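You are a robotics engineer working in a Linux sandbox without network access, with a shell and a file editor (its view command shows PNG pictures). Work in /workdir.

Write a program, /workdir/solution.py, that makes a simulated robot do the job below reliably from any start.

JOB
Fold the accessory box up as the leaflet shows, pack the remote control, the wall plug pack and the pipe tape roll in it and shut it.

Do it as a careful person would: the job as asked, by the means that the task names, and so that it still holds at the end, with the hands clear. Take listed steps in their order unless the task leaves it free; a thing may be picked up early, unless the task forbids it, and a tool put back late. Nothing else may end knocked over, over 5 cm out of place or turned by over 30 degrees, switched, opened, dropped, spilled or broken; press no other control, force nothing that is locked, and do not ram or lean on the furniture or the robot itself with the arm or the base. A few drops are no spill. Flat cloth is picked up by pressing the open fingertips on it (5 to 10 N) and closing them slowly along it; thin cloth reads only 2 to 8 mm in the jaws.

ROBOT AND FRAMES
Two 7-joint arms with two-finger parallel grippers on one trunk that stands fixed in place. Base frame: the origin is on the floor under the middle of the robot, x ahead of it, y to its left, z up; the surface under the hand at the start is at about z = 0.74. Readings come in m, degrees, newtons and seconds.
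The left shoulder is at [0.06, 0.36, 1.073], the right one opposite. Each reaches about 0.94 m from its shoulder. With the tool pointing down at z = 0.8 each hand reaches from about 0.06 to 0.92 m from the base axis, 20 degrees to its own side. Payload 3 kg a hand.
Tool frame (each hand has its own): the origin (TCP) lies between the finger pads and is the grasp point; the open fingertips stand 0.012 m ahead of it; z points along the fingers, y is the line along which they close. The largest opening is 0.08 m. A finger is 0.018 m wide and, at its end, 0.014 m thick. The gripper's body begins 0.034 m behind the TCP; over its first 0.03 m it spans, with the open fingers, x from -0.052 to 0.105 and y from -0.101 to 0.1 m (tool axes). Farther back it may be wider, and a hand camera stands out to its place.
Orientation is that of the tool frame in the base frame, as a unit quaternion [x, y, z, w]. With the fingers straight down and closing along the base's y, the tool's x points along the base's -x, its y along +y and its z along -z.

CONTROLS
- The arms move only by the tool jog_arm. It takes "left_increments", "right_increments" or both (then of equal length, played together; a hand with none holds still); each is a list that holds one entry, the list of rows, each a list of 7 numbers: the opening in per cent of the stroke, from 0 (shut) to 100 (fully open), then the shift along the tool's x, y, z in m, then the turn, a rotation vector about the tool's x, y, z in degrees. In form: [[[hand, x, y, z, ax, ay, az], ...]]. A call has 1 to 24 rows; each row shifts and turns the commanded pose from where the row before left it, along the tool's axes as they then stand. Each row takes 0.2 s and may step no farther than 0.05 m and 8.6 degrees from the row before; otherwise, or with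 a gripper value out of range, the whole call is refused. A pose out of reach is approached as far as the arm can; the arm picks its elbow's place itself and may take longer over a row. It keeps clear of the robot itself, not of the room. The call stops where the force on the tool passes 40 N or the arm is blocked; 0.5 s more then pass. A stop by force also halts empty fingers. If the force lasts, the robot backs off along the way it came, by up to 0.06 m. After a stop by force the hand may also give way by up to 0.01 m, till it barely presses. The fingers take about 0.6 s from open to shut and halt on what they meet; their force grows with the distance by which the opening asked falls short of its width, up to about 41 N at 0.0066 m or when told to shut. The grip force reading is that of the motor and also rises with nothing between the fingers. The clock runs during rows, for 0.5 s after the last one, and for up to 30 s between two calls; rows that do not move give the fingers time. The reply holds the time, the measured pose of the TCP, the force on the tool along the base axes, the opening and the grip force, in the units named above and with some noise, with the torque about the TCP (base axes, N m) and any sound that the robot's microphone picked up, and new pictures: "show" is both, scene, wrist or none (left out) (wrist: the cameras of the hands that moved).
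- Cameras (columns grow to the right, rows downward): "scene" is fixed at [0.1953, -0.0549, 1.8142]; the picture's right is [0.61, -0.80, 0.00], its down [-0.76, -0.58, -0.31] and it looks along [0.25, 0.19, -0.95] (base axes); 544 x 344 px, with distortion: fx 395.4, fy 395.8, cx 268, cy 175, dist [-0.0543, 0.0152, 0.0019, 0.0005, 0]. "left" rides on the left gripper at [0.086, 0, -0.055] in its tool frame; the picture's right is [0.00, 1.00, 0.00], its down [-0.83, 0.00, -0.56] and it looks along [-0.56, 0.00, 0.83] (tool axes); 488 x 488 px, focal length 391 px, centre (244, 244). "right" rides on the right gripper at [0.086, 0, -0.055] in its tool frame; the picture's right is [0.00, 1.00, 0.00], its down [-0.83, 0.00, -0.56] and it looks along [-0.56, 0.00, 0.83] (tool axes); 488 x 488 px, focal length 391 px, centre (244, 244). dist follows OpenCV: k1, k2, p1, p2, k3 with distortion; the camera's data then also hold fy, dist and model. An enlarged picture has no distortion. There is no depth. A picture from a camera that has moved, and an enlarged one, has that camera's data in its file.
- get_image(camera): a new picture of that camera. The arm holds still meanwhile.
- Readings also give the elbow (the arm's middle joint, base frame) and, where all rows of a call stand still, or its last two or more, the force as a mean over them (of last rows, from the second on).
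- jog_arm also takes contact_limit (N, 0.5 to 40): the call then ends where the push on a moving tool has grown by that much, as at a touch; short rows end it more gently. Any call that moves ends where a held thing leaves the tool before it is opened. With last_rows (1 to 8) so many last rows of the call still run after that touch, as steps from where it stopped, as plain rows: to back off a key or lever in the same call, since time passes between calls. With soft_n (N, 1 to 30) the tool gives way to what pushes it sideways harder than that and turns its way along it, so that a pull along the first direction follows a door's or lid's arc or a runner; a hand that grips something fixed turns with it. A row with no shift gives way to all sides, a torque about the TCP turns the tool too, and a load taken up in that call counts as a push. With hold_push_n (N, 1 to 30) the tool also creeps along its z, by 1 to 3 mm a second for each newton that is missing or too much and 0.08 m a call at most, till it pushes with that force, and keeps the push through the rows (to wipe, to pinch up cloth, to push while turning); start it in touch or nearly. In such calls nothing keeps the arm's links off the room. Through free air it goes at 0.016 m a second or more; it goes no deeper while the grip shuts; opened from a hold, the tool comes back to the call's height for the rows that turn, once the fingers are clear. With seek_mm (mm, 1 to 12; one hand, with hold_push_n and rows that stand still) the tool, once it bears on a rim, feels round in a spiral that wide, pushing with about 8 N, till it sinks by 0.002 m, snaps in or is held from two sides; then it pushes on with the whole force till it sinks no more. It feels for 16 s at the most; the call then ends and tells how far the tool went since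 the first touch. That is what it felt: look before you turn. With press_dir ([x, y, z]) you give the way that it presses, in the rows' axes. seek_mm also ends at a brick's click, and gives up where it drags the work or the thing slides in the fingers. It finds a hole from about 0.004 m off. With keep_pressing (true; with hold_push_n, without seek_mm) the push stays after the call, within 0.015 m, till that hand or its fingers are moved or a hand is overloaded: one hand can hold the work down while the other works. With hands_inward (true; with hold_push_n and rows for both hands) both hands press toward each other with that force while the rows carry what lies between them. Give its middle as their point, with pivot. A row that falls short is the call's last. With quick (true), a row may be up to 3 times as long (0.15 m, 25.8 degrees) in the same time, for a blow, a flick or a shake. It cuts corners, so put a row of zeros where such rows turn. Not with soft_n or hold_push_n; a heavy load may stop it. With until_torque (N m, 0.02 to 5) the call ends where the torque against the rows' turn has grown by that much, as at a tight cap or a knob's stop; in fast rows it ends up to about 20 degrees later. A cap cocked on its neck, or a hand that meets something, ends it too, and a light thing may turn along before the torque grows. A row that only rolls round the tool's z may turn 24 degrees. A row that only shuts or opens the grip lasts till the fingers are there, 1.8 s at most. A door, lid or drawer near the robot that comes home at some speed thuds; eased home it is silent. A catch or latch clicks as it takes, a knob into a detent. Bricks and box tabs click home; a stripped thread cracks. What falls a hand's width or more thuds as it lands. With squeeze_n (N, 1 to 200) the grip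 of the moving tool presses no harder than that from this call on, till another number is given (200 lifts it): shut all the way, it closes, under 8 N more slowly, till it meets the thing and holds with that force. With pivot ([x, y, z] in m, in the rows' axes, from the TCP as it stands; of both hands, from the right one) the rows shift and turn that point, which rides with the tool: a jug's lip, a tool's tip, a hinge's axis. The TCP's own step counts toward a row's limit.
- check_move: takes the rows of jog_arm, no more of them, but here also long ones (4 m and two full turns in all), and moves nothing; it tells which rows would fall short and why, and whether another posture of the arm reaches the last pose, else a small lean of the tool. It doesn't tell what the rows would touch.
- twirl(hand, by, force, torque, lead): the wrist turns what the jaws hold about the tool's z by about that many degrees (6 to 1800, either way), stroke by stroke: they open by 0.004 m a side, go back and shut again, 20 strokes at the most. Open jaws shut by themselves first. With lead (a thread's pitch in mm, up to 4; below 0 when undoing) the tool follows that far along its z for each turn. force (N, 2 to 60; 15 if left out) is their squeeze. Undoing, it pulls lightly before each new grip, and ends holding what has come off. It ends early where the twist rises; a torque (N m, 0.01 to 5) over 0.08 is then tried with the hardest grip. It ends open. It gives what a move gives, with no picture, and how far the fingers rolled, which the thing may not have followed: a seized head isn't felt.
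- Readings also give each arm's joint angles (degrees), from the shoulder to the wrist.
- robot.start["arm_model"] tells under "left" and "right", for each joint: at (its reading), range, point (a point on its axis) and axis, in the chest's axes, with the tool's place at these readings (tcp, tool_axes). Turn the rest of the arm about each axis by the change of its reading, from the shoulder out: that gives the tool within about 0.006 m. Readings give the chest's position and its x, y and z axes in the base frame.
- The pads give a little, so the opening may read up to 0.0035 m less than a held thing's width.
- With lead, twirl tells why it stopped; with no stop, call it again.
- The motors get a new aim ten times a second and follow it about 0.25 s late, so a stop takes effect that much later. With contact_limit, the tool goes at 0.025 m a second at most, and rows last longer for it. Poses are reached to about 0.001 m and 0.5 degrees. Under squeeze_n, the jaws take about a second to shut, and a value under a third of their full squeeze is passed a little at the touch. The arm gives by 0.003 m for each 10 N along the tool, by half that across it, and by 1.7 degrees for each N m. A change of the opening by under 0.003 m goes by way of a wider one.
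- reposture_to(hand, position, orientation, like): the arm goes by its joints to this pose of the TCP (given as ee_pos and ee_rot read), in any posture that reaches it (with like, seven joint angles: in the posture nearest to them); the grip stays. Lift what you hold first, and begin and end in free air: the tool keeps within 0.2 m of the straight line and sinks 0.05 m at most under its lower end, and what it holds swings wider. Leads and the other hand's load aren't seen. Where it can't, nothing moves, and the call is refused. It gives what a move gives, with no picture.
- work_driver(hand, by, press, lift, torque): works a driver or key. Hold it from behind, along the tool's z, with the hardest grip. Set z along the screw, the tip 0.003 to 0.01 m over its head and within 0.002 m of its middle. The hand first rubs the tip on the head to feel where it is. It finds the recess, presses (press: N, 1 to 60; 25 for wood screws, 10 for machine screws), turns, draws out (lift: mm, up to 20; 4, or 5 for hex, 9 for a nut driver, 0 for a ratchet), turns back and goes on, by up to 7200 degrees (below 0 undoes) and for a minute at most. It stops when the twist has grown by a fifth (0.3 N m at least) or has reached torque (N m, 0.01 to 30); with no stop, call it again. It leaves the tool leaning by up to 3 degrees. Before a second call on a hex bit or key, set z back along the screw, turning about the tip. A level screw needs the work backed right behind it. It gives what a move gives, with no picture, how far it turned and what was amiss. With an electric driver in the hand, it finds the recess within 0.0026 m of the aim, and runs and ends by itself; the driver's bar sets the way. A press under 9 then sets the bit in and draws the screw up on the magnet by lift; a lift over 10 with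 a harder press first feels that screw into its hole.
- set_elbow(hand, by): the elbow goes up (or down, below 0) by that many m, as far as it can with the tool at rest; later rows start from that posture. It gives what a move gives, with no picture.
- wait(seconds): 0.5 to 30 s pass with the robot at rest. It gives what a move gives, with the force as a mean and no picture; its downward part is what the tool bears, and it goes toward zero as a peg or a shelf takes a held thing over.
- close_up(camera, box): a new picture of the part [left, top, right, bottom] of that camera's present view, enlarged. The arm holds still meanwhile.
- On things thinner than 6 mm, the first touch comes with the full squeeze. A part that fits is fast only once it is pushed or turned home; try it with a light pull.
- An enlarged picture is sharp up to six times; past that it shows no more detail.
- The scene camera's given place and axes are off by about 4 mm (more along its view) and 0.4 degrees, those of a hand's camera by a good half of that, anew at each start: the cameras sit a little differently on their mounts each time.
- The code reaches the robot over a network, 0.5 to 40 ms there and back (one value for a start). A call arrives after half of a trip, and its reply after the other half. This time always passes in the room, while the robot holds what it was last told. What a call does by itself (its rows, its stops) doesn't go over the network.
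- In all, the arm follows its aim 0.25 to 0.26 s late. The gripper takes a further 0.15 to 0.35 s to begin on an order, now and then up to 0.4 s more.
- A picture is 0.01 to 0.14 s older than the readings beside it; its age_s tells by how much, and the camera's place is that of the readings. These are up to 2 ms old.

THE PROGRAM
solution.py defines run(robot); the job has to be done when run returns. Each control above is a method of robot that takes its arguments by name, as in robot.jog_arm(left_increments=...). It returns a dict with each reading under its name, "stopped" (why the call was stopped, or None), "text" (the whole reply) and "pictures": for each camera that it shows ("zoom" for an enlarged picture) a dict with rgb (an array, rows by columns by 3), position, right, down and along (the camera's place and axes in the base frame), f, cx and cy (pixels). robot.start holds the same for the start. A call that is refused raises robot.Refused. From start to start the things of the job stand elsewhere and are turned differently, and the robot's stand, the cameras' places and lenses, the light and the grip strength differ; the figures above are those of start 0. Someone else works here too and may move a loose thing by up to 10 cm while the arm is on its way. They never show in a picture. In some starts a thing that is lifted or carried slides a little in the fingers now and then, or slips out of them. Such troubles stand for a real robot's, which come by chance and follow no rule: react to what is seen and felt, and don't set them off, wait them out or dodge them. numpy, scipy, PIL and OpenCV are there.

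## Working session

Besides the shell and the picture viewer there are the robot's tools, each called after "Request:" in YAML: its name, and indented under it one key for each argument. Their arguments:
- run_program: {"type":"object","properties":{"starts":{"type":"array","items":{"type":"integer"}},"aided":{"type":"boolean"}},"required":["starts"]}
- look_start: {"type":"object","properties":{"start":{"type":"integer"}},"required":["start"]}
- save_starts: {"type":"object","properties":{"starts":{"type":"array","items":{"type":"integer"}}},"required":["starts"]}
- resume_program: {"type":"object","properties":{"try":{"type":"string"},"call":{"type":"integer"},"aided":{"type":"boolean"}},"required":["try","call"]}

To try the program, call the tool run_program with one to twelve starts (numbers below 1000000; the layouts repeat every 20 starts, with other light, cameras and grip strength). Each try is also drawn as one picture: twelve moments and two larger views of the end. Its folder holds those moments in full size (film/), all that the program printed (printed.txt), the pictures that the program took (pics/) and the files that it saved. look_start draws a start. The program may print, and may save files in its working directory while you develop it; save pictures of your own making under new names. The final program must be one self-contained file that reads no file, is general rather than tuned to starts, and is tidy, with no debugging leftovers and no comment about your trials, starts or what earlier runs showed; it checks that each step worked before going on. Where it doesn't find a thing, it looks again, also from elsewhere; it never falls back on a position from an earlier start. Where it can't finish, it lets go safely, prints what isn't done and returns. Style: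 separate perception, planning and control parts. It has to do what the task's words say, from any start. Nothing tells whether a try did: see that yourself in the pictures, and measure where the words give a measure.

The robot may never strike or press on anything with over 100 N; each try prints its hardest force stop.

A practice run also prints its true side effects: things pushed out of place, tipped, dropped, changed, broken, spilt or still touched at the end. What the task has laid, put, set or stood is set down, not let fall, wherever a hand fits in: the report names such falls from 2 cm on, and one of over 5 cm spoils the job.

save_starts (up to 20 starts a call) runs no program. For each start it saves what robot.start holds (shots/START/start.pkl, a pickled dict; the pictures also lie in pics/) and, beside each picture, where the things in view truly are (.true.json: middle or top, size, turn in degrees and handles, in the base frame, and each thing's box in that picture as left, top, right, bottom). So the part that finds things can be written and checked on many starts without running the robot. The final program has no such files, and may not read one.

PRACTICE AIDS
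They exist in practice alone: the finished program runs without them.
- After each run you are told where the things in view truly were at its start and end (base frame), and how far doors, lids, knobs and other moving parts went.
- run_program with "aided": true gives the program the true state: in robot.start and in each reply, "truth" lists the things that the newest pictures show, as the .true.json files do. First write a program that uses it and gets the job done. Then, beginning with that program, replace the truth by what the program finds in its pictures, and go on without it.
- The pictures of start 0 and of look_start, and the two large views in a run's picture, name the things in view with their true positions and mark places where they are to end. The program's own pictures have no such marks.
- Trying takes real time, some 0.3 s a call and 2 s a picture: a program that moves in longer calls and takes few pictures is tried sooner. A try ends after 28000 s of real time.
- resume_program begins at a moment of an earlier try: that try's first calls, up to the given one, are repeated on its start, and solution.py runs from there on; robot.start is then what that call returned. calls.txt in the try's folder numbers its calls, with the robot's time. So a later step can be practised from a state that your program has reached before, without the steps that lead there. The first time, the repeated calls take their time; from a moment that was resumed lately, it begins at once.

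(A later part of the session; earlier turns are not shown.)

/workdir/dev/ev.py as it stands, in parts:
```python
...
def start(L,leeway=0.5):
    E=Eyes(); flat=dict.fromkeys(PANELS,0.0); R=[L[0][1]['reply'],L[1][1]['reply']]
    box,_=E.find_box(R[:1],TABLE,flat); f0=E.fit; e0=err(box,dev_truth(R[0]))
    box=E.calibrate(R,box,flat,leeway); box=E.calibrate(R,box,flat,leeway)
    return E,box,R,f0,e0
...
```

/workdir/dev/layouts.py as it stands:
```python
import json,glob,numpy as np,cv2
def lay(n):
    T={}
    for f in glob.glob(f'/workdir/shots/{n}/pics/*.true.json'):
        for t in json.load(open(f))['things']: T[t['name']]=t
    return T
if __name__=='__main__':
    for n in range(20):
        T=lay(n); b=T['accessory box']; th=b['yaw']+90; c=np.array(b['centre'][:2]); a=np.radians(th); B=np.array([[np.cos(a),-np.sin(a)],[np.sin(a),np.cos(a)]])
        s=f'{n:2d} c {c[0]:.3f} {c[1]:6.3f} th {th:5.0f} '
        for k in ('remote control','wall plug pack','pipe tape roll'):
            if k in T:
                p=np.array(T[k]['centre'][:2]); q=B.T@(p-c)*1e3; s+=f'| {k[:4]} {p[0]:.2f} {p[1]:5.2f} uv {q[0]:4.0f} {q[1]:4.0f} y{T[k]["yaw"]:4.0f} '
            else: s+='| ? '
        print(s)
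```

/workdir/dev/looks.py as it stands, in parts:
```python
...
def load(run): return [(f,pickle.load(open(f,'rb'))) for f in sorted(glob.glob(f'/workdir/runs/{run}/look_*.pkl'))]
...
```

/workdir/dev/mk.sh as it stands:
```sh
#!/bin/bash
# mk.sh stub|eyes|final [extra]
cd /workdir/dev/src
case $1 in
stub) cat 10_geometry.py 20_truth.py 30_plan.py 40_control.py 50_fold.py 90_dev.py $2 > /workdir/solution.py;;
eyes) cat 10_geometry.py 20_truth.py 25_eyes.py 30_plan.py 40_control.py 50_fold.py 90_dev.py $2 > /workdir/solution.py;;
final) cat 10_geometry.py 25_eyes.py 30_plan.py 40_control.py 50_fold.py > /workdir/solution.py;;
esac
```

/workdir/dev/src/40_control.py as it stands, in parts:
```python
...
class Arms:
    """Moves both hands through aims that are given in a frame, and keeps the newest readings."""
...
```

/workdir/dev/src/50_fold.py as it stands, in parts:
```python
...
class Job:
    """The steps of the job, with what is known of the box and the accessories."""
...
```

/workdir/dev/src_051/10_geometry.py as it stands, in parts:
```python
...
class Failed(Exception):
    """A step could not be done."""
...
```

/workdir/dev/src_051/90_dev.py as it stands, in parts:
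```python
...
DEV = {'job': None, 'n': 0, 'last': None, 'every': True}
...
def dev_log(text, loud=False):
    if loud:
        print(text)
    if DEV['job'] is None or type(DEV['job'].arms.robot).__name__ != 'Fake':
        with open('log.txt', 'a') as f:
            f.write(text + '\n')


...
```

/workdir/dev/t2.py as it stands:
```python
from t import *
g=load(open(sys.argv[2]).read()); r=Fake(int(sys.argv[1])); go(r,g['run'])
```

```bash
cd /workdir/dev; python - <<'EOF'
import pickle,glob
d=pickle.load(open(sorted(glob.glob('/workdir/runs/046_start63/look_*.pkl'))[0],'rb')); print(d['reply']['pictures']['scene']['position'], d['reply']['pictures']['scene']['f'])
EOF
sed -i 's/^    def wait(s,seconds): .*/&\n    def set_elbow(s,hand,by): s.rest(1.0); return s.reply()/' fake.py
cat > x_elbow.py <<'EOF'


# ---- DEV: elbow injections ----
INJ = {}
_raise, _fb, _off, _jinit = Arms.raise_elbow, Job.fold_back_wall, Arms.elbow_offset, Job.__init__


def inj_init(self, robot):
    _jinit(self, robot)
    f = robot.start.get('pictures', {}).get('scene', {}).get('f', 0)
    INJ['mode'] = 'force' if type(robot).__name__ == 'Fake' or abs(f - FORCED) < 0.06 else 'off' if abs(f - 353.7) < 0.06 else None
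    dev_log(f"!!! MODE {INJ['mode']}", True)


def inj_raise(self, side):
    if INJ['mode'] != 'off':
        _raise(self, side)


def inj_fb(self):
    _fb(self)
    if INJ['mode'] == 'force' and not INJ.get('done'):
        INJ['done'] = INJ['now'] = 1
        raise Failed('INJECTED elbow')


def inj_off(self, side):
    return 0.1 if INJ.pop('now', 0) else _off(self, side)


Arms.raise_elbow, Job.fold_back_wall, Arms.elbow_offset, Job.__init__ = inj_raise, inj_fb, inj_off, inj_init
EOF
(cat x_elbow.py; echo "FORCED = -1") > /tmp/xe.py
(timeout 500 python t2.py 1 /tmp/xe.py > /tmp/f1.txt 2>&1 &  timeout 500 python t2.py 3 /tmp/xe.py > /tmp/f3.txt 2>&1; wait); grep -E '!!!|Gave|folded,|Error' /tmp/f1.txt /tmp/f3.txt; grep -A22 INJECTED /tmp/f1.txt | cut -c1-170
```

```text
[ 0.1676 -0.3084  2.088 ] 442.3
/tmp/f1.txt:!!! MODE force
/tmp/f1.txt:!!! FAIL 74 [] INJECTED elbow
/tmp/f1.txt:The box is folded, packed and shut.
/tmp/f3.txt:!!! MODE force
/tmp/f3.txt:!!! FAIL 74 [] INJECTED elbow
/tmp/f3.txt:The box is folded, packed and shut.
!!! FAIL 74 [] INJECTED elbow
 75 135.2 withdraw:12  | l [10.0,230.1,321.1] F[0,0,0] o80.0 q10,-20,7,140,3,60,-75
 76 136.1 withdraw:15 lw=0
 77 137.0 set_down:1<withdraw:17 
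 78 138.1 lift_off:2<give_up_hold:2 box[22,0,2]y1 fw=42 | r [-61.5,-69.9,29.5] F[0,0,0] o80.0 q19,21,18,149,-5,7,-50
 79 141.0 lift_off:3<give_up_hold:2  | r [-61.5,-69.9,140.0] F[0,0,0] o80.0 q9,0,31,151,12,25,-61
 80 142.3 go_to_lookout:3<go_to_lookouts:3  | r [10.0,-229.9,320.1] F[0,0,0] o80.0 q10,-20,7,140,3,60,-75
 81 143.2 look_again:5 
 82 144.4 grip_leaning_wall:8<hold:8 box[0,0,2]y-0 l=1 t=-1 | r [-89.0,-70.0,109.6] F[0,0,0] o80.0 q9,6,31,152,8,19,-59
 83 145.5 grip_leaning_wall:9<hold:8  | r [-89.0,-70.0,69.6] F[0,0,0] o70.0 q12,14,26,151,-1,13,-53
 84 146.4 lower_over_wall:2<grip_leaning_wall:10 
 85 147.7 lower_over_wall:4<grip_leaning_wall:10  | r [-89.0,-70.0,9.6] F[0,0,0] o70.0 q20,25,16,148,-9,4,-48
 86 148.6 grip_leaning_wall:11<hold:8  | r [-89.0,-70.0,9.6] F[0,0,0] o43.0 q20,25,16,148,-9,4,-48
 87 150.5 grip_leaning_wall:12<hold:8 box[0,0,6]y-0t4 fw=85 l=0 | r [-61.8,-70.0,30.0] F[-1,0,1] o2.3 q16,23,19,146,-8,9,-51
 88 151.4 drag:3<fold_back_wall:4 box[0,0,6]y0t4 bw=82 | r [-61.1,-70.0,30.0] F[1,0,1] o2.3 q18,21,18,149,-7,7,-48
 89 152.3 fold_back_wall:5<inj_fb:1 
 90 153.6 grip_upright_wall:1<hold:6  | l [-94.9,169.9,149.9] F[0,0,0] o80.0 q7,-16,27,164,24,29,-77
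 91 154.9 grip_upright_wall:2<hold:6  | l [-61.5,70.0,85.0] F[0,0,0] o36.0 q5,12,32,150,-8,17,-46
 92 156.2 lower_over_wall:4<grip_upright_wall:3  | l [-61.5,70.0,29.8] F[0,0,1] o36.0 q12,22,22,148,-18,8,-40
 93 157.9 grip_upright_wall:4<hold:6 fw=86 | l [-61.4,70.0,29.8] F[0,0,1] o2.3 q12,22,22,148,-18,8,-40
 94 159.0 release:3<hold:10 fw=85 | r [-61.6,-70.4,29.8] F[0,0,1] o36.0 q18,21,18,149,-7,7,-48
 95 160.5 release:5<hold:10  | r [-100.0,-170.0,130.0] F[0,0,0] o36.0 q7,-12,28,165,24,24,-77
 96 163.2 fold_front_ear:1<fold_ears:4 t=0 | r [-81.3,-184.0,150.0] F[0,0,0] o36.0 q22,-13,8,162,4,30,26
```

```bash
cd /workdir/dev; (cat x_elbow.py; echo "FORCED = 442.3") > /tmp/xe.py; ./mk.sh eyes /tmp/xe.py; python -c "import ast;ast.parse(open('/workdir/solution.py').read())"
```

```text
(no output)
```

Request:
run_program:
  starts: [63,104,124,119,120,112,116,108,109,110,111,113]

```text
start 63: the program ran to its end; ended at 940 s after 431 calls; force stops 2, the hardest at 40 N; side effects: none; picture: runs/052_start63/film.png
truly, at the start (base frame, m): accessory box middle [0.47, 0.021, 0.741], turned -90.0 degrees; remote control middle [0.48, 0.391, 0.749], turned -99.0 degrees; accessory box inside top [0.474, 0.021, 0.743], turned -90.0 degrees; wall plug pack middle [0.726, -0.282, 0.751], turned -122.0 degrees; pipe tape roll middle [0.503, -0.321, 0.752], turned 91.0 degrees; accessory box left back ear middle [0.561, 0.149, 0.741], turned to 0.0 degrees (shut 90.0, open 0.0); accessory box left lid wing middle [0.655, 0.138, 0.741], turned to 0.0 degrees (shut 90.0, open 0.0); accessory box left wall top middle [0.469, 0.191, 0.741], turned to 0.0 degrees (shut 90.0, open 0.0); accessory box left inner wall middle [0.469, 0.225, 0.741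], turned to 0.0 degrees (shut 90.0, open 0.0); accessory box left outer wall middle [0.469, 0.156, 0.741], turned to 0.0 degrees (shut 90.0, open 0.0); accessory box right inner wall middle [0.471, -0.183, 0.741], turned to 0.0 degrees (shut 90.0, open 0.0); accessory box right wall top middle [0.471, -0.149, 0.741], turned to 0.0 degrees (shut 90.0, open 0.0); accessory box back wall middle [0.563, 0.021, 0.741], turned to -0.0 degrees (shut 90.0, open 0.0); accessory box right outer wall middle [0.471, -0.114, 0.741], turned to 0.0 degrees (shut 90.0, open 0.0); accessory box lid middle [0.654, 0.022, 0.741], turned to -0.0 degrees (shut 90.0, open 0.0); accessory box right back ear middle [0.563, -0.106, 0.741], turned to 0.0 degrees (shut 90.0, open 0.0)
truly, at the end (base frame, m): accessory box left wall top middle [0.456, 0.106, 0.805], turned to 80.8 degrees (shut 90.0, open 0.0); accessory box right wall top middle [0.47, -0.094, 0.805], turned to 80.2 degrees (shut 90.0, open 0.0); accessory box left outer wall middle [0.456, 0.109, 0.773], turned to 89.6 degrees (shut 90.0, open 0.0); accessory box left lid wing middle [0.46, 0.095, 0.779], turned to 96.2 degrees (shut 90.0, open 0.0); accessory box left inner wall middle [0.456, 0.102, 0.775], turned to 98.4 degrees (shut 90.0, open 0.0); accessory box right outer wall middle [0.47, -0.098, 0.773], turned to 89.6 degrees (shut 90.0, open 0.0); accessory box right lid wing middle [0.472, -0.083, 0.779], turned to 96.7 degrees (shut 90.0, open 0.0); accessory box left front ear middle [0.419, 0.103, 0.775], turned to 89.9 degrees (shut 90.0, open 0.0); accessory box right inner wall middle [0.47, -0.09, 0.775], turned to 99.0 degrees (shut 90.0, open 0.0); accessory box right front ear middle [0.432, -0.097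, 0.775], turned to 89.9 degrees (shut 90.0, open 0.0); accessory box lid middle [0.466, 0.006, 0.802], turned to 93.7 degrees (shut 90.0, open 0.0); accessory box back wall middle [0.525, 0.01, 0.773], turned to 88.5 degrees (shut 90.0, open 0.0); accessory box tuck flap middle [0.406, 0.002, 0.772], turned to 85.5 degrees (shut 90.0, open 0.0); accessory box front wall middle [0.398, 0.001, 0.773], turned to 83.6 degrees (shut 90.0, open 0.0)
truly, parts that move: accessory box left back ear turns from 90 (shut) to 0 (open) degrees: 0 at the start, -3.7 to 158 on the way, 89.5 at the end; accessory box left lid wing turns from 90 (shut) to 0 (open) degrees: 0 at the start, 0 to 172 on the way, 96.2 at the end; accessory box left wall top turns from 90 (shut) to 0 (open) degrees: 0 at the start, 0 to 80.8 on the way, 80.8 at the end; accessory box left inner wall turns from 90 (shut) to 0 (open) degrees: 0 at the start, 0 to 109.4 on the way, 98.4 at the end; accessory box left outer wall turns from 90 (shut) to 0 (open) degrees: 0 at the start, -2.8 to 90.5 on the way, 89.6 at the end; accessory box right inner wall turns from 90 (shut) to 0 (open) degrees: 0 at the start, -0.1 to 110.5 on the way, 99 at the end; accessory box right wall top turns from 90 (shut) to 0 (open) degrees: 0 at the start, -0.2 to 90.9 on the way, 80.2 at the end; accessory box back wall turns from 90 (shut) to 0 (open) degrees: -0 at the start, -0 to 139.5 on the way, 88.5 at the end
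!!! MODE force
!!! FAIL 30 ['raise_front_wall', 'pry_front_wall'] stopped in row 3 (right hand): the force on the tool passed its limit at 40 N (the readings are from
!!! FAIL 62 ['raise_front_wall', 'pry_front_wall'] stopped in row 2 (right hand): the force on the tool passed its limit at 40 N (the readings are from
!!! FAIL 148 [] INJECTED elbow
The box is folded, packed and shut.

start 104: the program ran to its end; ended at 834 s after 386 calls; force stops 0; side effects: none; picture: runs/052_start104/film.png
truly, at the start (base frame, m): accessory box middle [0.356, 0.072, 0.741], turned -93.0 degrees; remote control middle [0.491, 0.435, 0.749], turned 2.0 degrees; accessory box inside top [0.36, 0.072, 0.743], turned -93.0 degrees; wall plug pack middle [0.409, -0.247, 0.751], turned 77.0 degrees; pipe tape roll middle [0.534, -0.16, 0.752], turned -155.0 degrees; accessory box right lid wing middle [0.535, -0.053, 0.741], turned to 0.0 degrees (shut 90.0, open 0.0); accessory box left back ear middle [0.454, 0.194, 0.741], turned to 0.0 degrees (shut 90.0, open 0.0); accessory box left inner wall middle [0.367, 0.276, 0.741], turned to 0.0 degrees (shut 90.0, open 0.0); accessory box left wall top middle [0.365, 0.242, 0.741], turned to 0.0 degrees (shut 90.0, open 0.0); accessory box left lid wing middle [0.547, 0.177, 0.741], turned to 0.0 degrees (shut 90.0, open 0.0); accessory box left outer wall middle [0.363, 0.207, 0.741], turned to 0.0 degrees (shut 90.0, open 0.0); accessory box right back ear middle [0.441, -0.06, 0.741], turned to 0.0 degrees (shut 90.0, open 0.0); accessory box tuck flap middle [0.628, 0.057, 0.741], turned to -0.0 degrees (shut 90.0, open 0.0); accessory box lid middle [0.54, 0.062, 0.741], turned to -0.0 degrees (shut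 90.0, open 0.0); accessory box right inner wall middle [0.345, -0.132, 0.741], turned to 0.0 degrees (shut 90.0, open 0.0); accessory box left front ear middle [0.271, 0.204, 0.741], turned to -0.0 degrees (shut 90.0, open 0.0)
truly, at the end (base frame, m): accessory box left wall top middle [0.441, 0.104, 0.805], turned to 77.8 degrees (shut 90.0, open 0.0); accessory box right wall top middle [0.461, -0.095, 0.805], turned to 81.7 degrees (shut 90.0, open 0.0); accessory box left outer wall middle [0.441, 0.107, 0.773], turned to 89.7 degrees (shut 90.0, open 0.0); accessory box left lid wing middle [0.446, 0.093, 0.779], turned to 97.4 degrees (shut 90.0, open 0.0); accessory box left inner wall middle [0.442, 0.1, 0.775], turned to 101.4 degrees (shut 90.0, open 0.0); accessory box right outer wall middle [0.462, -0.099, 0.773], turned to 89.6 degrees (shut 90.0, open 0.0); accessory box right lid wing middle [0.464, -0.085, 0.779], turned to 95.3 degrees (shut 90.0, open 0.0); accessory box right front ear middle [0.424, -0.099, 0.775], turned to 89.9 degrees (shut 90.0, open 0.0); accessory box right inner wall middle [0.461, -0.092, 0.774], turned to 97.6 degrees (shut 90.0, open 0.0); accessory box left front ear middle [0.404, 0.1, 0.775], turned to 89.6 degrees (shut 90.0, open 0.0); accessory box lid middle [0.455, 0.005, 0.802], turned to 94.3 degrees (shut 90.0, open 0.0); accessory box back wall middle [0.514, 0.011, 0.773], turned to 87.9 degrees (shut 90.0, open 0.0); accessory box tuck flap middle [0.394, -0.001, 0.772], turned to 84.8 degrees (shut 90.0, open 0.0); accessory box front wall middle [0.387, -0.002, 0.773], turned to 83.6 degrees (shut 90.0, open 0.0)
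truly, parts that move: accessory box right lid wing turns from 90 (shut) to 0 (open) degrees: 0 at the start, 0 to 172 on the way, 95.3 at the end; accessory box left back ear turns from 90 (shut) to 0 (open) degrees: 0 at the start, 0 to 158.8 on the way, 89.5 at the end; accessory box left inner wall turns from 90 (shut) to 0 (open) degrees: 0 at the start, 0 to 116.8 on the way, 101.4 at the end; accessory box left wall top turns from 90 (shut) to 0 (open) degrees: 0 at the start, 0 to 80.6 on the way, 77.8 at the end; accessory box left lid wing turns from 90 (shut) to 0 (open) degrees: 0 at the start, -0.8 to 172 on the way, 97.4 at the end; accessory box left outer wall turns from 90 (shut) to 0 (open) degrees: 0 at the start, 0 to 90.5 on the way, 89.7 at the end; accessory box right back ear turns from 90 (shut) to 0 (open) degrees: 0 at the start, -2.3 to 156.2 on the way, 89.5 at the end; accessory box tuck flap turns from 90 (shut) to 0 (open) degrees: -0 at the start, -4.7 to 109.2 on the way, 84.8 at the end
!!! MODE off
!!! FAIL 107 ['grip_upright_wall', 'go'] the left hand fell short of its aim
The box is folded, packed and shut.

start 124: the program ran to its end; ended at 740 s after 354 calls; force stops 0; side effects: none; picture: runs/052_start124/film.png
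truly, at the start (base frame, m): accessory box middle [0.356, 0.072, 0.741], turned -93.0 degrees; remote control middle [0.491, 0.435, 0.749], turned 2.0 degrees; accessory box inside top [0.36, 0.072, 0.743], turned -93.0 degrees; wall plug pack middle [0.409, -0.247, 0.751], turned 77.0 degrees; pipe tape roll middle [0.534, -0.16, 0.752], turned -155.0 degrees; accessory box right lid wing middle [0.535, -0.053, 0.741], turned to 0.0 degrees (shut 90.0, open 0.0); accessory box left lid wing middle [0.547, 0.177, 0.741], turned to 0.0 degrees (shut 90.0, open 0.0); accessory box right back ear middle [0.441, -0.06, 0.741], turned to 0.0 degrees (shut 90.0, open 0.0); accessory box left back ear middle [0.454, 0.194, 0.741], turned to 0.0 degrees (shut 90.0, open 0.0); accessory box lid middle [0.54, 0.062, 0.741], turned to -0.0 degrees (shut 90.0, open 0.0); accessory box tuck flap middle [0.628, 0.057, 0.741], turned to -0.0 degrees (shut 90.0, open 0.0); leaflet middle [0.845, 0.095, 0.873], turned -92.0 degrees; accessory box right wall top middle [0.347, -0.098, 0.741], turned to 0.0 degrees (shut 90.0, open 0.0); accessory box right inner wall middle [0.345, -0.132, 0.741], turned to 0.0 degrees (shut 90.0, open 0.0); accessory box back wall middle [0.449, 0.067, 0.741], turned to -0.0 degrees (shut 90.0, open 0.0); accessory box right outer wall middle [0.349, -0.063, 0.741], turned to 0.0 degrees (shut 90.0, open 0.0)
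truly, at the end (base frame, m): accessory box middle [0.449, 0.005, 0.741], turned -86.0 degrees; accessory box left wall top middle [0.442, 0.105, 0.805], turned to 80.1 degrees (shut 90.0, open 0.0); accessory box right wall top middle [0.456, -0.095, 0.805], turned to 81.0 degrees (shut 90.0, open 0.0); accessory box left outer wall middle [0.442, 0.108, 0.773], turned to 89.6 degrees (shut 90.0, open 0.0); accessory box left lid wing middle [0.448, 0.094, 0.779], turned to 97.4 degrees (shut 90.0, open 0.0); accessory box left inner wall middle [0.442, 0.101, 0.775], turned to 99.2 degrees (shut 90.0, open 0.0); accessory box right outer wall middle [0.457, -0.099, 0.773], turned to 89.6 degrees (shut 90.0, open 0.0); accessory box right lid wing middle [0.46, -0.084, 0.779], turned to 95.4 degrees (shut 90.0, open 0.0); accessory box right inner wall middle [0.456, -0.091, 0.775], turned to 98.3 degrees (shut 90.0, open 0.0); accessory box right front ear middle [0.419, -0.098, 0.775], turned to 89.7 degrees (shut 90.0, open 0.0); accessory box left front ear middle [0.404, 0.102, 0.775], turned to 89.6 degrees (shut 90.0, open 0.0); accessory box lid middle [0.454, 0.005, 0.802], turned to 95.3 degrees (shut 90.0, open 0.0); accessory box back wall middle [0.512, 0.009, 0.773], turned to 86.9 degrees (shut 90.0, open 0.0); accessory box tuck flap middle [0.393, 0.001, 0.772], turned to 83.7 degrees (shut 90.0, open 0.0); accessory box front wall middle [0.384, 0.0, 0.773], turned to 83.7 degrees (shut 90.0, open 0.0)
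truly, parts that move: accessory box right lid wing turns from 90 (shut) to 0 (open) degrees: 0 at the start, 0 to 172 on the way, 95.4 at the end; accessory box left lid wing turns from 90 (shut) to 0 (open) degrees: 0 at the start, 0 to 172 on the way, 97.4 at the end; accessory box right back ear turns from 90 (shut) to 0 (open) degrees: 0 at the start, -4.7 to 159.5 on the way, 89.5 at the end; accessory box left back ear turns from 90 (shut) to 0 (open) degrees: 0 at the start, 0 to 157.7 on the way, 89.5 at the end; accessory box lid turns from 90 (shut) to 0 (open) degrees: -0 at the start, -91.3 to 95.3 on the way, 95.3 at the end; accessory box tuck flap turns from 90 (shut) to 0 (open) degrees: -0 at the start, -1.8 to 109.1 on the way, 83.7 at the end; accessory box right wall top turns from 90 (shut) to 0 (open) degrees: 0 at the start, 0 to 81 on the way, 81 at the end; accessory box right inner wall turns from 90 (shut) to 0 (open) degrees: 0 at the start, 0 to 109.9 on the way, 98.3 at the end
!!! MODE None
The box is folded, packed and shut.

start 119: the program ran to its end; ended at 734 s after 340 calls; force stops 0; side effects: none; picture: runs/052_start119/film.png
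truly, at the start (base frame, m): accessory box middle [0.36, -0.066, 0.741], turned -62.0 degrees; remote control middle [0.48, 0.384, 0.749], turned 45.0 degrees; accessory box inside top [0.363, -0.064, 0.743], turned -62.0 degrees; wall plug pack middle [0.348, -0.383, 0.751], turned 142.0 degrees; pipe tape roll middle [0.681, -0.311, 0.752], turned 24.0 degrees; accessory box right inner wall middle [0.455, -0.247, 0.741], turned to 0.0 degrees (shut 90.0, open 0.0); accessory box right wall top middle [0.439, -0.216, 0.741], turned to 0.0 degrees (shut 90.0, open 0.0); accessory box right outer wall middle [0.423, -0.185, 0.741], turned to 0.0 degrees (shut 90.0, open 0.0); accessory box right front ear middle [0.338, -0.221, 0.741], turned to -0.0 degrees (shut 90.0, open 0.0); accessory box right back ear middle [0.5, -0.136, 0.741], turned to 0.0 degrees (shut 90.0, open 0.0); accessory box right lid wing middle [0.578, -0.082, 0.741], turned to 0.0 degrees (shut 90.0, open 0.0); leaflet middle [0.784, -0.01, 0.873], turned -92.0 degrees; accessory box front wall middle [0.278, -0.109, 0.741], turned to 0.0 degrees (shut 90.0, open 0.0); accessory box back wall middle [0.442, -0.023, 0.741], turned to -0.0 degrees (shut 90.0, open 0.0); accessory box tuck flap middle [0.601, 0.061, 0.741], turned to -0.0 degrees (shut 90.0, open 0.0); accessory box left lid wing middle [0.471, 0.123, 0.741], turned to 0.0 degrees (shut 90.0, open 0.0)
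truly, at the end (base frame, m): accessory box left wall top middle [0.442, 0.105, 0.805], turned to 81.6 degrees (shut 90.0, open 0.0); accessory box right wall top middle [0.457, -0.095, 0.805], turned to 81.0 degrees (shut 90.0, open 0.0); accessory box left lid wing middle [0.446, 0.095, 0.779], turned to 95.8 degrees (shut 90.0, open 0.0); accessory box left outer wall middle [0.442, 0.108, 0.773], turned to 89.6 degrees (shut 90.0, open 0.0); accessory box left inner wall middle [0.442, 0.101, 0.774], turned to 97.7 degrees (shut 90.0, open 0.0); accessory box right outer wall middle [0.457, -0.098, 0.773], turned to 89.6 degrees (shut 90.0, open 0.0); accessory box right lid wing middle [0.459, -0.083, 0.779], turned to 97.4 degrees (shut 90.0, open 0.0); accessory box right inner wall middle [0.456, -0.091, 0.775], turned to 98.3 degrees (shut 90.0, open 0.0); accessory box left front ear middle [0.405, 0.102, 0.775], turned to 89.9 degrees (shut 90.0, open 0.0); accessory box right front ear middle [0.419, -0.097, 0.775], turned to 89.9 degrees (shut 90.0, open 0.0); accessory box lid middle [0.453, 0.005, 0.802], turned to 94.1 degrees (shut 90.0, open 0.0); accessory box back wall middle [0.512, 0.01, 0.773], turned to 88.1 degrees (shut 90.0, open 0.0); accessory box tuck flap middle [0.392, 0.001, 0.772], turned to 85.0 degrees (shut 90.0, open 0.0); accessory box front wall middle [0.385, 0.001, 0.773], turned to 83.6 degrees (shut 90.0, open 0.0)
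truly, parts that move: accessory box right inner wall turns from 90 (shut) to 0 (open) degrees: 0 at the start, 0 to 105.7 on the way, 98.3 at the end; accessory box right wall top turns from 90 (shut) to 0 (open) degrees: 0 at the start, 0 to 98.4 on the way, 81 at the end; accessory box right outer wall turns from 90 (shut) to 0 (open) degrees: 0 at the start, 0 to 90.5 on the way, 89.6 at the end; accessory box right front ear turns from 90 (shut) to 0 (open) degrees: -0 at the start, -0 to 163.4 on the way, 89.9 at the end; accessory box right back ear turns from 90 (shut) to 0 (open) degrees: 0 at the start, 0 to 159 on the way, 89.5 at the end; accessory box right lid wing turns from 90 (shut) to 0 (open) degrees: 0 at the start, -0.4 to 172 on the way, 97.4 at the end; accessory box front wall turns from 90 (shut) to 0 (open) degrees: 0 at the start, -36.2 to 113.9 on the way, 83.6 at the end; accessory box back wall turns from 90 (shut) to 0 (open) degrees: -0 at the start, -0 to 139.7 on the way, 88.1 at the end
!!! MODE None
The box is folded, packed and shut.

start 120: the program ran to its end; ended at 741 s after 358 calls; force stops 0; side effects: none; picture: runs/052_start120/film.png
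truly, at the start (base frame, m): accessory box middle [0.394, 0.074, 0.741], turned -88.0 degrees; remote control middle [0.367, 0.462, 0.749], turned 127.0 degrees; accessory box inside top [0.398, 0.074, 0.743], turned -88.0 degrees; wall plug pack middle [0.417, -0.291, 0.751], turned 64.0 degrees; pipe tape roll middle [0.547, -0.165, 0.752], turned 112.0 degrees; accessory box right lid wing middle [0.584, -0.034, 0.741], turned to 0.0 degrees (shut 90.0, open 0.0); accessory box right back ear middle [0.49, -0.05, 0.741], turned to 0.0 degrees (shut 90.0, open 0.0); accessory box right inner wall middle [0.402, -0.13, 0.741], turned to 0.0 degrees (shut 90.0, open 0.0); accessory box right wall top middle [0.401, -0.096, 0.741], turned to 0.0 degrees (shut 90.0, open 0.0); accessory box left lid wing middle [0.574, 0.196, 0.741], turned to 0.0 degrees (shut 90.0, open 0.0); accessory box right outer wall middle [0.399, -0.061, 0.741], turned to 0.0 degrees (shut 90.0, open 0.0); accessory box left back ear middle [0.48, 0.205, 0.741], turned to 0.0 degrees (shut 90.0, open 0.0); accessory box lid middle [0.578, 0.081, 0.741], turned to -0.0 degrees (shut 90.0, open 0.0); accessory box back wall middle [0.487, 0.077, 0.741], turned to -0.0 degrees (shut 90.0, open 0.0); accessory box tuck flap middle [0.666, 0.085, 0.741], turned to -0.0 degrees (shut 90.0, open 0.0); accessory box left wall top middle [0.387, 0.243, 0.741], turned to 0.0 degrees (shut 90.0, open 0.0)
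truly, at the end (base frame, m): accessory box left wall top middle [0.456, 0.103, 0.805], turned to 81.4 degrees (shut 90.0, open 0.0); accessory box right wall top middle [0.474, -0.096, 0.805], turned to 81.4 degrees (shut 90.0, open 0.0); accessory box left outer wall middle [0.455, 0.107, 0.773], turned to 89.6 degrees (shut 90.0, open 0.0); accessory box left lid wing middle [0.46, 0.093, 0.779], turned to 97.3 degrees (shut 90.0, open 0.0); accessory box right outer wall middle [0.474, -0.099, 0.773], turned to 89.6 degrees (shut 90.0, open 0.0); accessory box left inner wall middle [0.456, 0.1, 0.775], turned to 97.9 degrees (shut 90.0, open 0.0); accessory box right lid wing middle [0.476, -0.085, 0.779], turned to 95.9 degrees (shut 90.0, open 0.0); accessory box right front ear middle [0.436, -0.099, 0.775], turned to 89.9 degrees (shut 90.0, open 0.0); accessory box right inner wall middle [0.473, -0.092, 0.775], turned to 97.9 degrees (shut 90.0, open 0.0); accessory box left front ear middle [0.418, 0.1, 0.775], turned to 89.9 degrees (shut 90.0, open 0.0); accessory box lid middle [0.468, 0.004, 0.802], turned to 94.0 degrees (shut 90.0, open 0.0); accessory box back wall middle [0.527, 0.009, 0.773], turned to 88.2 degrees (shut 90.0, open 0.0); accessory box tuck flap middle [0.408, -0.001, 0.772], turned to 85.2 degrees (shut 90.0, open 0.0); accessory box front wall middle [0.4, -0.002, 0.773], turned to 83.6 degrees (shut 90.0, open 0.0)
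truly, parts that move: accessory box right lid wing turns from 90 (shut) to 0 (open) degrees: 0 at the start, 0 to 172 on the way, 95.9 at the end; accessory box right back ear turns from 90 (shut) to 0 (open) degrees: 0 at the start, -4.5 to 158.3 on the way, 89.5 at the end; accessory box right inner wall turns from 90 (shut) to 0 (open) degrees: 0 at the start, 0 to 106 on the way, 97.9 at the end; accessory box right wall top turns from 90 (shut) to 0 (open) degrees: 0 at the start, 0 to 81.4 on the way, 81.4 at the end; accessory box left lid wing turns from 90 (shut) to 0 (open) degrees: 0 at the start, -1 to 172 on the way, 97.3 at the end; accessory box right outer wall turns from 90 (shut) to 0 (open) degrees: 0 at the start, -2.6 to 90.5 on the way, 89.6 at the end; accessory box left back ear turns from 90 (shut) to 0 (open) degrees: 0 at the start, 0 to 157 on the way, 89.5 at the end; accessory box lid turns from 90 (shut) to 0 (open) degrees: -0 at the start, -91.5 to 94 on the way, 94 at the end
!!! MODE None
The box is folded, packed and shut.

start 112: the program ran to its end; ended at 771 s after 352 calls; force stops 0; side effects: none; picture: runs/052_start112/film.png
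truly, at the start (base frame, m): accessory box middle [0.34, 0.083, 0.741], turned -68.0 degrees; remote control middle [0.408, 0.48, 0.749], turned -4.0 degrees; accessory box inside top [0.344, 0.084, 0.743], turned -68.0 degrees; wall plug pack middle [0.531, -0.218, 0.751], turned 147.0 degrees; pipe tape roll middle [0.439, -0.414, 0.752], turned -169.0 degrees; accessory box tuck flap middle [0.593, 0.183, 0.741], turned to -0.0 degrees (shut 90.0, open 0.0); accessory box left lid wing middle [0.469, 0.258, 0.741], turned to 0.0 degrees (shut 90.0, open 0.0); accessory box lid middle [0.511, 0.151, 0.741], turned to -0.0 degrees (shut 90.0, open 0.0); accessory box right inner wall middle [0.416, -0.107, 0.741], turned to 0.0 degrees (shut 90.0, open 0.0); accessory box right wall top middle [0.403, -0.075, 0.741], turned to 0.0 degrees (shut 90.0, open 0.0); accessory box right back ear middle [0.472, -0.002, 0.741], turned to 0.0 degrees (shut 90.0, open 0.0); accessory box left back ear middle [0.378, 0.235, 0.741], turned to 0.0 degrees (shut 90.0, open 0.0); leaflet middle [0.792, 0.06, 0.873], turned -87.0 degrees; accessory box right lid wing middle [0.555, 0.044, 0.741], turned to 0.0 degrees (shut 90.0, open 0.0); accessory box right outer wall middle [0.39, -0.043, 0.741], turned to 0.0 degrees (shut 90.0, open 0.0); accessory box back wall middle [0.426, 0.117, 0.741], turned to -0.0 degrees (shut 90.0, open 0.0)
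truly, at the end (base frame, m): accessory box left wall top middle [0.435, 0.101, 0.805], turned to 80.5 degrees (shut 90.0, open 0.0); accessory box right wall top middle [0.448, -0.099, 0.805], turned to 81.7 degrees (shut 90.0, open 0.0); accessory box left outer wall middle [0.435, 0.105, 0.773], turned to 89.6 degrees (shut 90.0, open 0.0); accessory box left lid wing middle [0.441, 0.091, 0.779], turned to 97.3 degrees (shut 90.0, open 0.0); accessory box right outer wall middle [0.448, -0.102, 0.773], turned to 89.6 degrees (shut 90.0, open 0.0); accessory box right lid wing middle [0.453, -0.088, 0.779], turned to 95.4 degrees (shut 90.0, open 0.0); accessory box left inner wall middle [0.436, 0.098, 0.775], turned to 98.8 degrees (shut 90.0, open 0.0); accessory box right inner wall middle [0.448, -0.095, 0.774], turned to 97.5 degrees (shut 90.0, open 0.0); accessory box right front ear middle [0.411, -0.101, 0.775], turned to 89.8 degrees (shut 90.0, open 0.0); accessory box left front ear middle [0.398, 0.099, 0.775], turned to 89.7 degrees (shut 90.0, open 0.0); accessory box lid middle [0.447, 0.002, 0.802], turned to 95.3 degrees (shut 90.0, open 0.0); accessory box back wall middle [0.505, 0.005, 0.773], turned to 86.9 degrees (shut 90.0, open 0.0); accessory box tuck flap middle [0.385, -0.002, 0.772], turned to 83.7 degrees (shut 90.0, open 0.0); accessory box front wall middle [0.377, -0.003, 0.773], turned to 83.7 degrees (shut 90.0, open 0.0); leaflet middle [0.792, 0.06, 0.873], turned -87.0 degrees
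truly, parts that move: accessory box tuck flap turns from 90 (shut) to 0 (open) degrees: -0 at the start, -1.2 to 110.2 on the way, 83.7 at the end; accessory box left lid wing turns from 90 (shut) to 0 (open) degrees: 0 at the start, 0 to 172 on the way, 97.3 at the end; accessory box lid turns from 90 (shut) to 0 (open) degrees: -0 at the start, -90.4 to 95.3 on the way, 95.3 at the end; accessory box right inner wall turns from 90 (shut) to 0 (open) degrees: 0 at the start, 0 to 106 on the way, 97.5 at the end; accessory box right wall top turns from 90 (shut) to 0 (open) degrees: 0 at the start, 0 to 81.7 on the way, 81.7 at the end; accessory box right back ear turns from 90 (shut) to 0 (open) degrees: 0 at the start, -4.3 to 158.6 on the way, 89.5 at the end; accessory box left back ear turns from 90 (shut) to 0 (open) degrees: 0 at the start, 0 to 160 on the way, 89.5 at the end; accessory box right lid wing turns from 90 (shut) to 0 (open) degrees: 0 at the start, 0 to 172 on the way, 95.4 at the end
!!! MODE None
The box is folded, packed and shut.

start 116: the program ran to its end; ended at 833 s after 413 calls; force stops 0; side effects: none; picture: runs/052_start116/film.png
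truly, at the start (base frame, m): accessory box middle [0.367, -0.086, 0.741], turned -119.0 degrees; remote control middle [0.588, 0.195, 0.749], turned 72.0 degrees; accessory box inside top [0.371, -0.088, 0.743], turned -119.0 degrees; wall plug pack middle [0.568, -0.402, 0.751], turned -106.0 degrees; pipe tape roll middle [0.322, -0.385, 0.752], turned 163.0 degrees; leaflet middle [0.784, -0.082, 0.873], turned -96.0 degrees; accessory box left lid wing middle [0.585, -0.075, 0.741], turned to 0.0 degrees (shut 90.0, open 0.0); accessory box right lid wing middle [0.473, -0.277, 0.741], turned to 0.0 degrees (shut 90.0, open 0.0); accessory box left back ear middle [0.509, -0.019, 0.741], turned to 0.0 degrees (shut 90.0, open 0.0); accessory box tuck flap middle [0.605, -0.218, 0.741], turned to -0.0 degrees (shut 90.0, open 0.0); accessory box right back ear middle [0.385, -0.242, 0.741], turned to 0.0 degrees (shut 90.0, open 0.0); accessory box left inner wall middle [0.467, 0.093, 0.741], turned to 0.0 degrees (shut 90.0, open 0.0); accessory box lid middle [0.528, -0.175, 0.741], turned to -0.0 degrees (shut 90.0, open 0.0); accessory box left wall top middle [0.45, 0.063, 0.741], turned to 0.0 degrees (shut 90.0, open 0.0); accessory box left outer wall middle [0.433, 0.032, 0.741], turned to 0.0 degrees (shut 90.0, open 0.0); accessory box back wall middle [0.448, -0.131, 0.741], turned to -0.0 degrees (shut 90.0, open 0.0)
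truly, at the end (base frame, m): accessory box left wall top middle [0.446, 0.104, 0.805], turned to 80.1 degrees (shut 90.0, open 0.0); accessory box right wall top middle [0.464, -0.096, 0.805], turned to 81.2 degrees (shut 90.0, open 0.0); accessory box left outer wall middle [0.446, 0.107, 0.773], turned to 89.6 degrees (shut 90.0, open 0.0); accessory box left lid wing middle [0.452, 0.093, 0.779], turned to 97.3 degrees (shut 90.0, open 0.0); accessory box left inner wall middle [0.446, 0.1, 0.775], turned to 99.2 degrees (shut 90.0, open 0.0); accessory box right outer wall middle [0.464, -0.099, 0.773], turned to 89.6 degrees (shut 90.0, open 0.0); accessory box right lid wing middle [0.467, -0.084, 0.779], turned to 97.4 degrees (shut 90.0, open 0.0); accessory box right front ear middle [0.426, -0.099, 0.775], turned to 89.8 degrees (shut 90.0, open 0.0); accessory box right inner wall middle [0.463, -0.092, 0.775], turned to 98.0 degrees (shut 90.0, open 0.0); accessory box left front ear middle [0.409, 0.1, 0.775], turned to 89.7 degrees (shut 90.0, open 0.0); accessory box lid middle [0.46, 0.005, 0.802], turned to 95.1 degrees (shut 90.0, open 0.0); accessory box back wall middle [0.518, 0.01, 0.773], turned to 87.1 degrees (shut 90.0, open 0.0); accessory box tuck flap middle [0.398, -0.001, 0.772], turned to 83.9 degrees (shut 90.0, open 0.0); accessory box front wall middle [0.39, -0.002, 0.773], turned to 83.6 degrees (shut 90.0, open 0.0); leaflet middle [0.784, -0.082, 0.873], turned -96.0 degrees
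truly, parts that move: accessory box left lid wing turns from 90 (shut) to 0 (open) degrees: 0 at the start, 0 to 172 on the way, 97.3 at the end; accessory box right lid wing turns from 90 (shut) to 0 (open) degrees: 0 at the start, -0.3 to 172 on the way, 97.4 at the end; accessory box left back ear turns from 90 (shut) to 0 (open) degrees: 0 at the start, -4 to 157.5 on the way, 89.5 at the end; accessory box tuck flap turns from 90 (shut) to 0 (open) degrees: -0 at the start, -1.8 to 107.2 on the way, 83.9 at the end; accessory box right back ear turns from 90 (shut) to 0 (open) degrees: 0 at the start, 0 to 157.3 on the way, 89.5 at the end; accessory box left inner wall turns from 90 (shut) to 0 (open) degrees: 0 at the start, 0 to 110.2 on the way, 99.2 at the end; accessory box lid turns from 90 (shut) to 0 (open) degrees: -0 at the start, -91.4 to 95.1 on the way, 95.1 at the end; accessory box left wall top turns from 90 (shut) to 0 (open) degrees: 0 at the start, 0 to 96.6 on the way, 80.1 at the end
!!! MODE None
!!! FAIL 264 ['put_in_box', 'go'] stopped in row 11 (left hand): the held thing left the tool; the commanded pose is now the measured 
The box is folded, packed and shut.

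start 108: the program ran to its end; ended at 737 s after 347 calls; force stops 0; side effects: none; picture: runs/052_start108/film.png
truly, at the start (base frame, m): accessory box middle [0.419, -0.009, 0.741], turned -77.0 degrees; remote control middle [0.556, 0.234, 0.749], turned 84.0 degrees; accessory box inside top [0.423, -0.009, 0.743], turned -77.0 degrees; wall plug pack middle [0.329, -0.374, 0.751], turned 11.0 degrees; pipe tape roll middle [0.525, -0.327, 0.752], turned -32.0 degrees; accessory box right inner wall middle [0.467, -0.208, 0.741], turned to 0.0 degrees (shut 90.0, open 0.0); accessory box right wall top middle [0.459, -0.175, 0.741], turned to 0.0 degrees (shut 90.0, open 0.0); accessory box left back ear middle [0.479, 0.136, 0.741], turned to 0.0 degrees (shut 90.0, open 0.0); accessory box back wall middle [0.51, 0.012, 0.741], turned to -0.0 degrees (shut 90.0, open 0.0); accessory box right front ear middle [0.36, -0.155, 0.741], turned to -0.0 degrees (shut 90.0, open 0.0); accessory box left outer wall middle [0.388, 0.122, 0.741], turned to 0.0 degrees (shut 90.0, open 0.0); accessory box right outer wall middle [0.451, -0.141, 0.741], turned to 0.0 degrees (shut 90.0, open 0.0); accessory box left lid wing middle [0.573, 0.146, 0.741], turned to 0.0 degrees (shut 90.0, open 0.0); accessory box lid middle [0.599, 0.033, 0.741], turned to -0.0 degrees (shut 90.0, open 0.0); accessory box left wall top middle [0.38, 0.156, 0.741], turned to 0.0 degrees (shut 90.0, open 0.0); accessory box left inner wall middle [0.372, 0.189, 0.741], turned to 0.0 degrees (shut 90.0, open 0.0)
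truly, at the end (base frame, m): accessory box left wall top middle [0.456, 0.102, 0.805], turned to 80.2 degrees (shut 90.0, open 0.0); accessory box right wall top middle [0.474, -0.097, 0.805], turned to 81.1 degrees (shut 90.0, open 0.0); accessory box left outer wall middle [0.456, 0.106, 0.773], turned to 89.6 degrees (shut 90.0, open 0.0); accessory box left lid wing middle [0.461, 0.091, 0.779], turned to 97.3 degrees (shut 90.0, open 0.0); accessory box left inner wall middle [0.456, 0.098, 0.775], turned to 99.0 degrees (shut 90.0, open 0.0); accessory box right outer wall middle [0.474, -0.101, 0.773], turned to 89.6 degrees (shut 90.0, open 0.0); accessory box right lid wing middle [0.477, -0.086, 0.779], turned to 96.8 degrees (shut 90.0, open 0.0); accessory box right front ear middle [0.437, -0.1, 0.775], turned to 89.9 degrees (shut 90.0, open 0.0); accessory box right inner wall middle [0.474, -0.094, 0.775], turned to 98.2 degrees (shut 90.0, open 0.0); accessory box left front ear middle [0.419, 0.099, 0.775], turned to 89.8 degrees (shut 90.0, open 0.0); accessory box lid middle [0.469, 0.003, 0.802], turned to 94.2 degrees (shut 90.0, open 0.0); accessory box back wall middle [0.527, 0.008, 0.773], turned to 88.0 degrees (shut 90.0, open 0.0); accessory box tuck flap middle [0.408, -0.003, 0.772], turned to 84.8 degrees (shut 90.0, open 0.0); accessory box front wall middle [0.4, -0.003, 0.773], turned to 83.6 degrees (shut 90.0, open 0.0)
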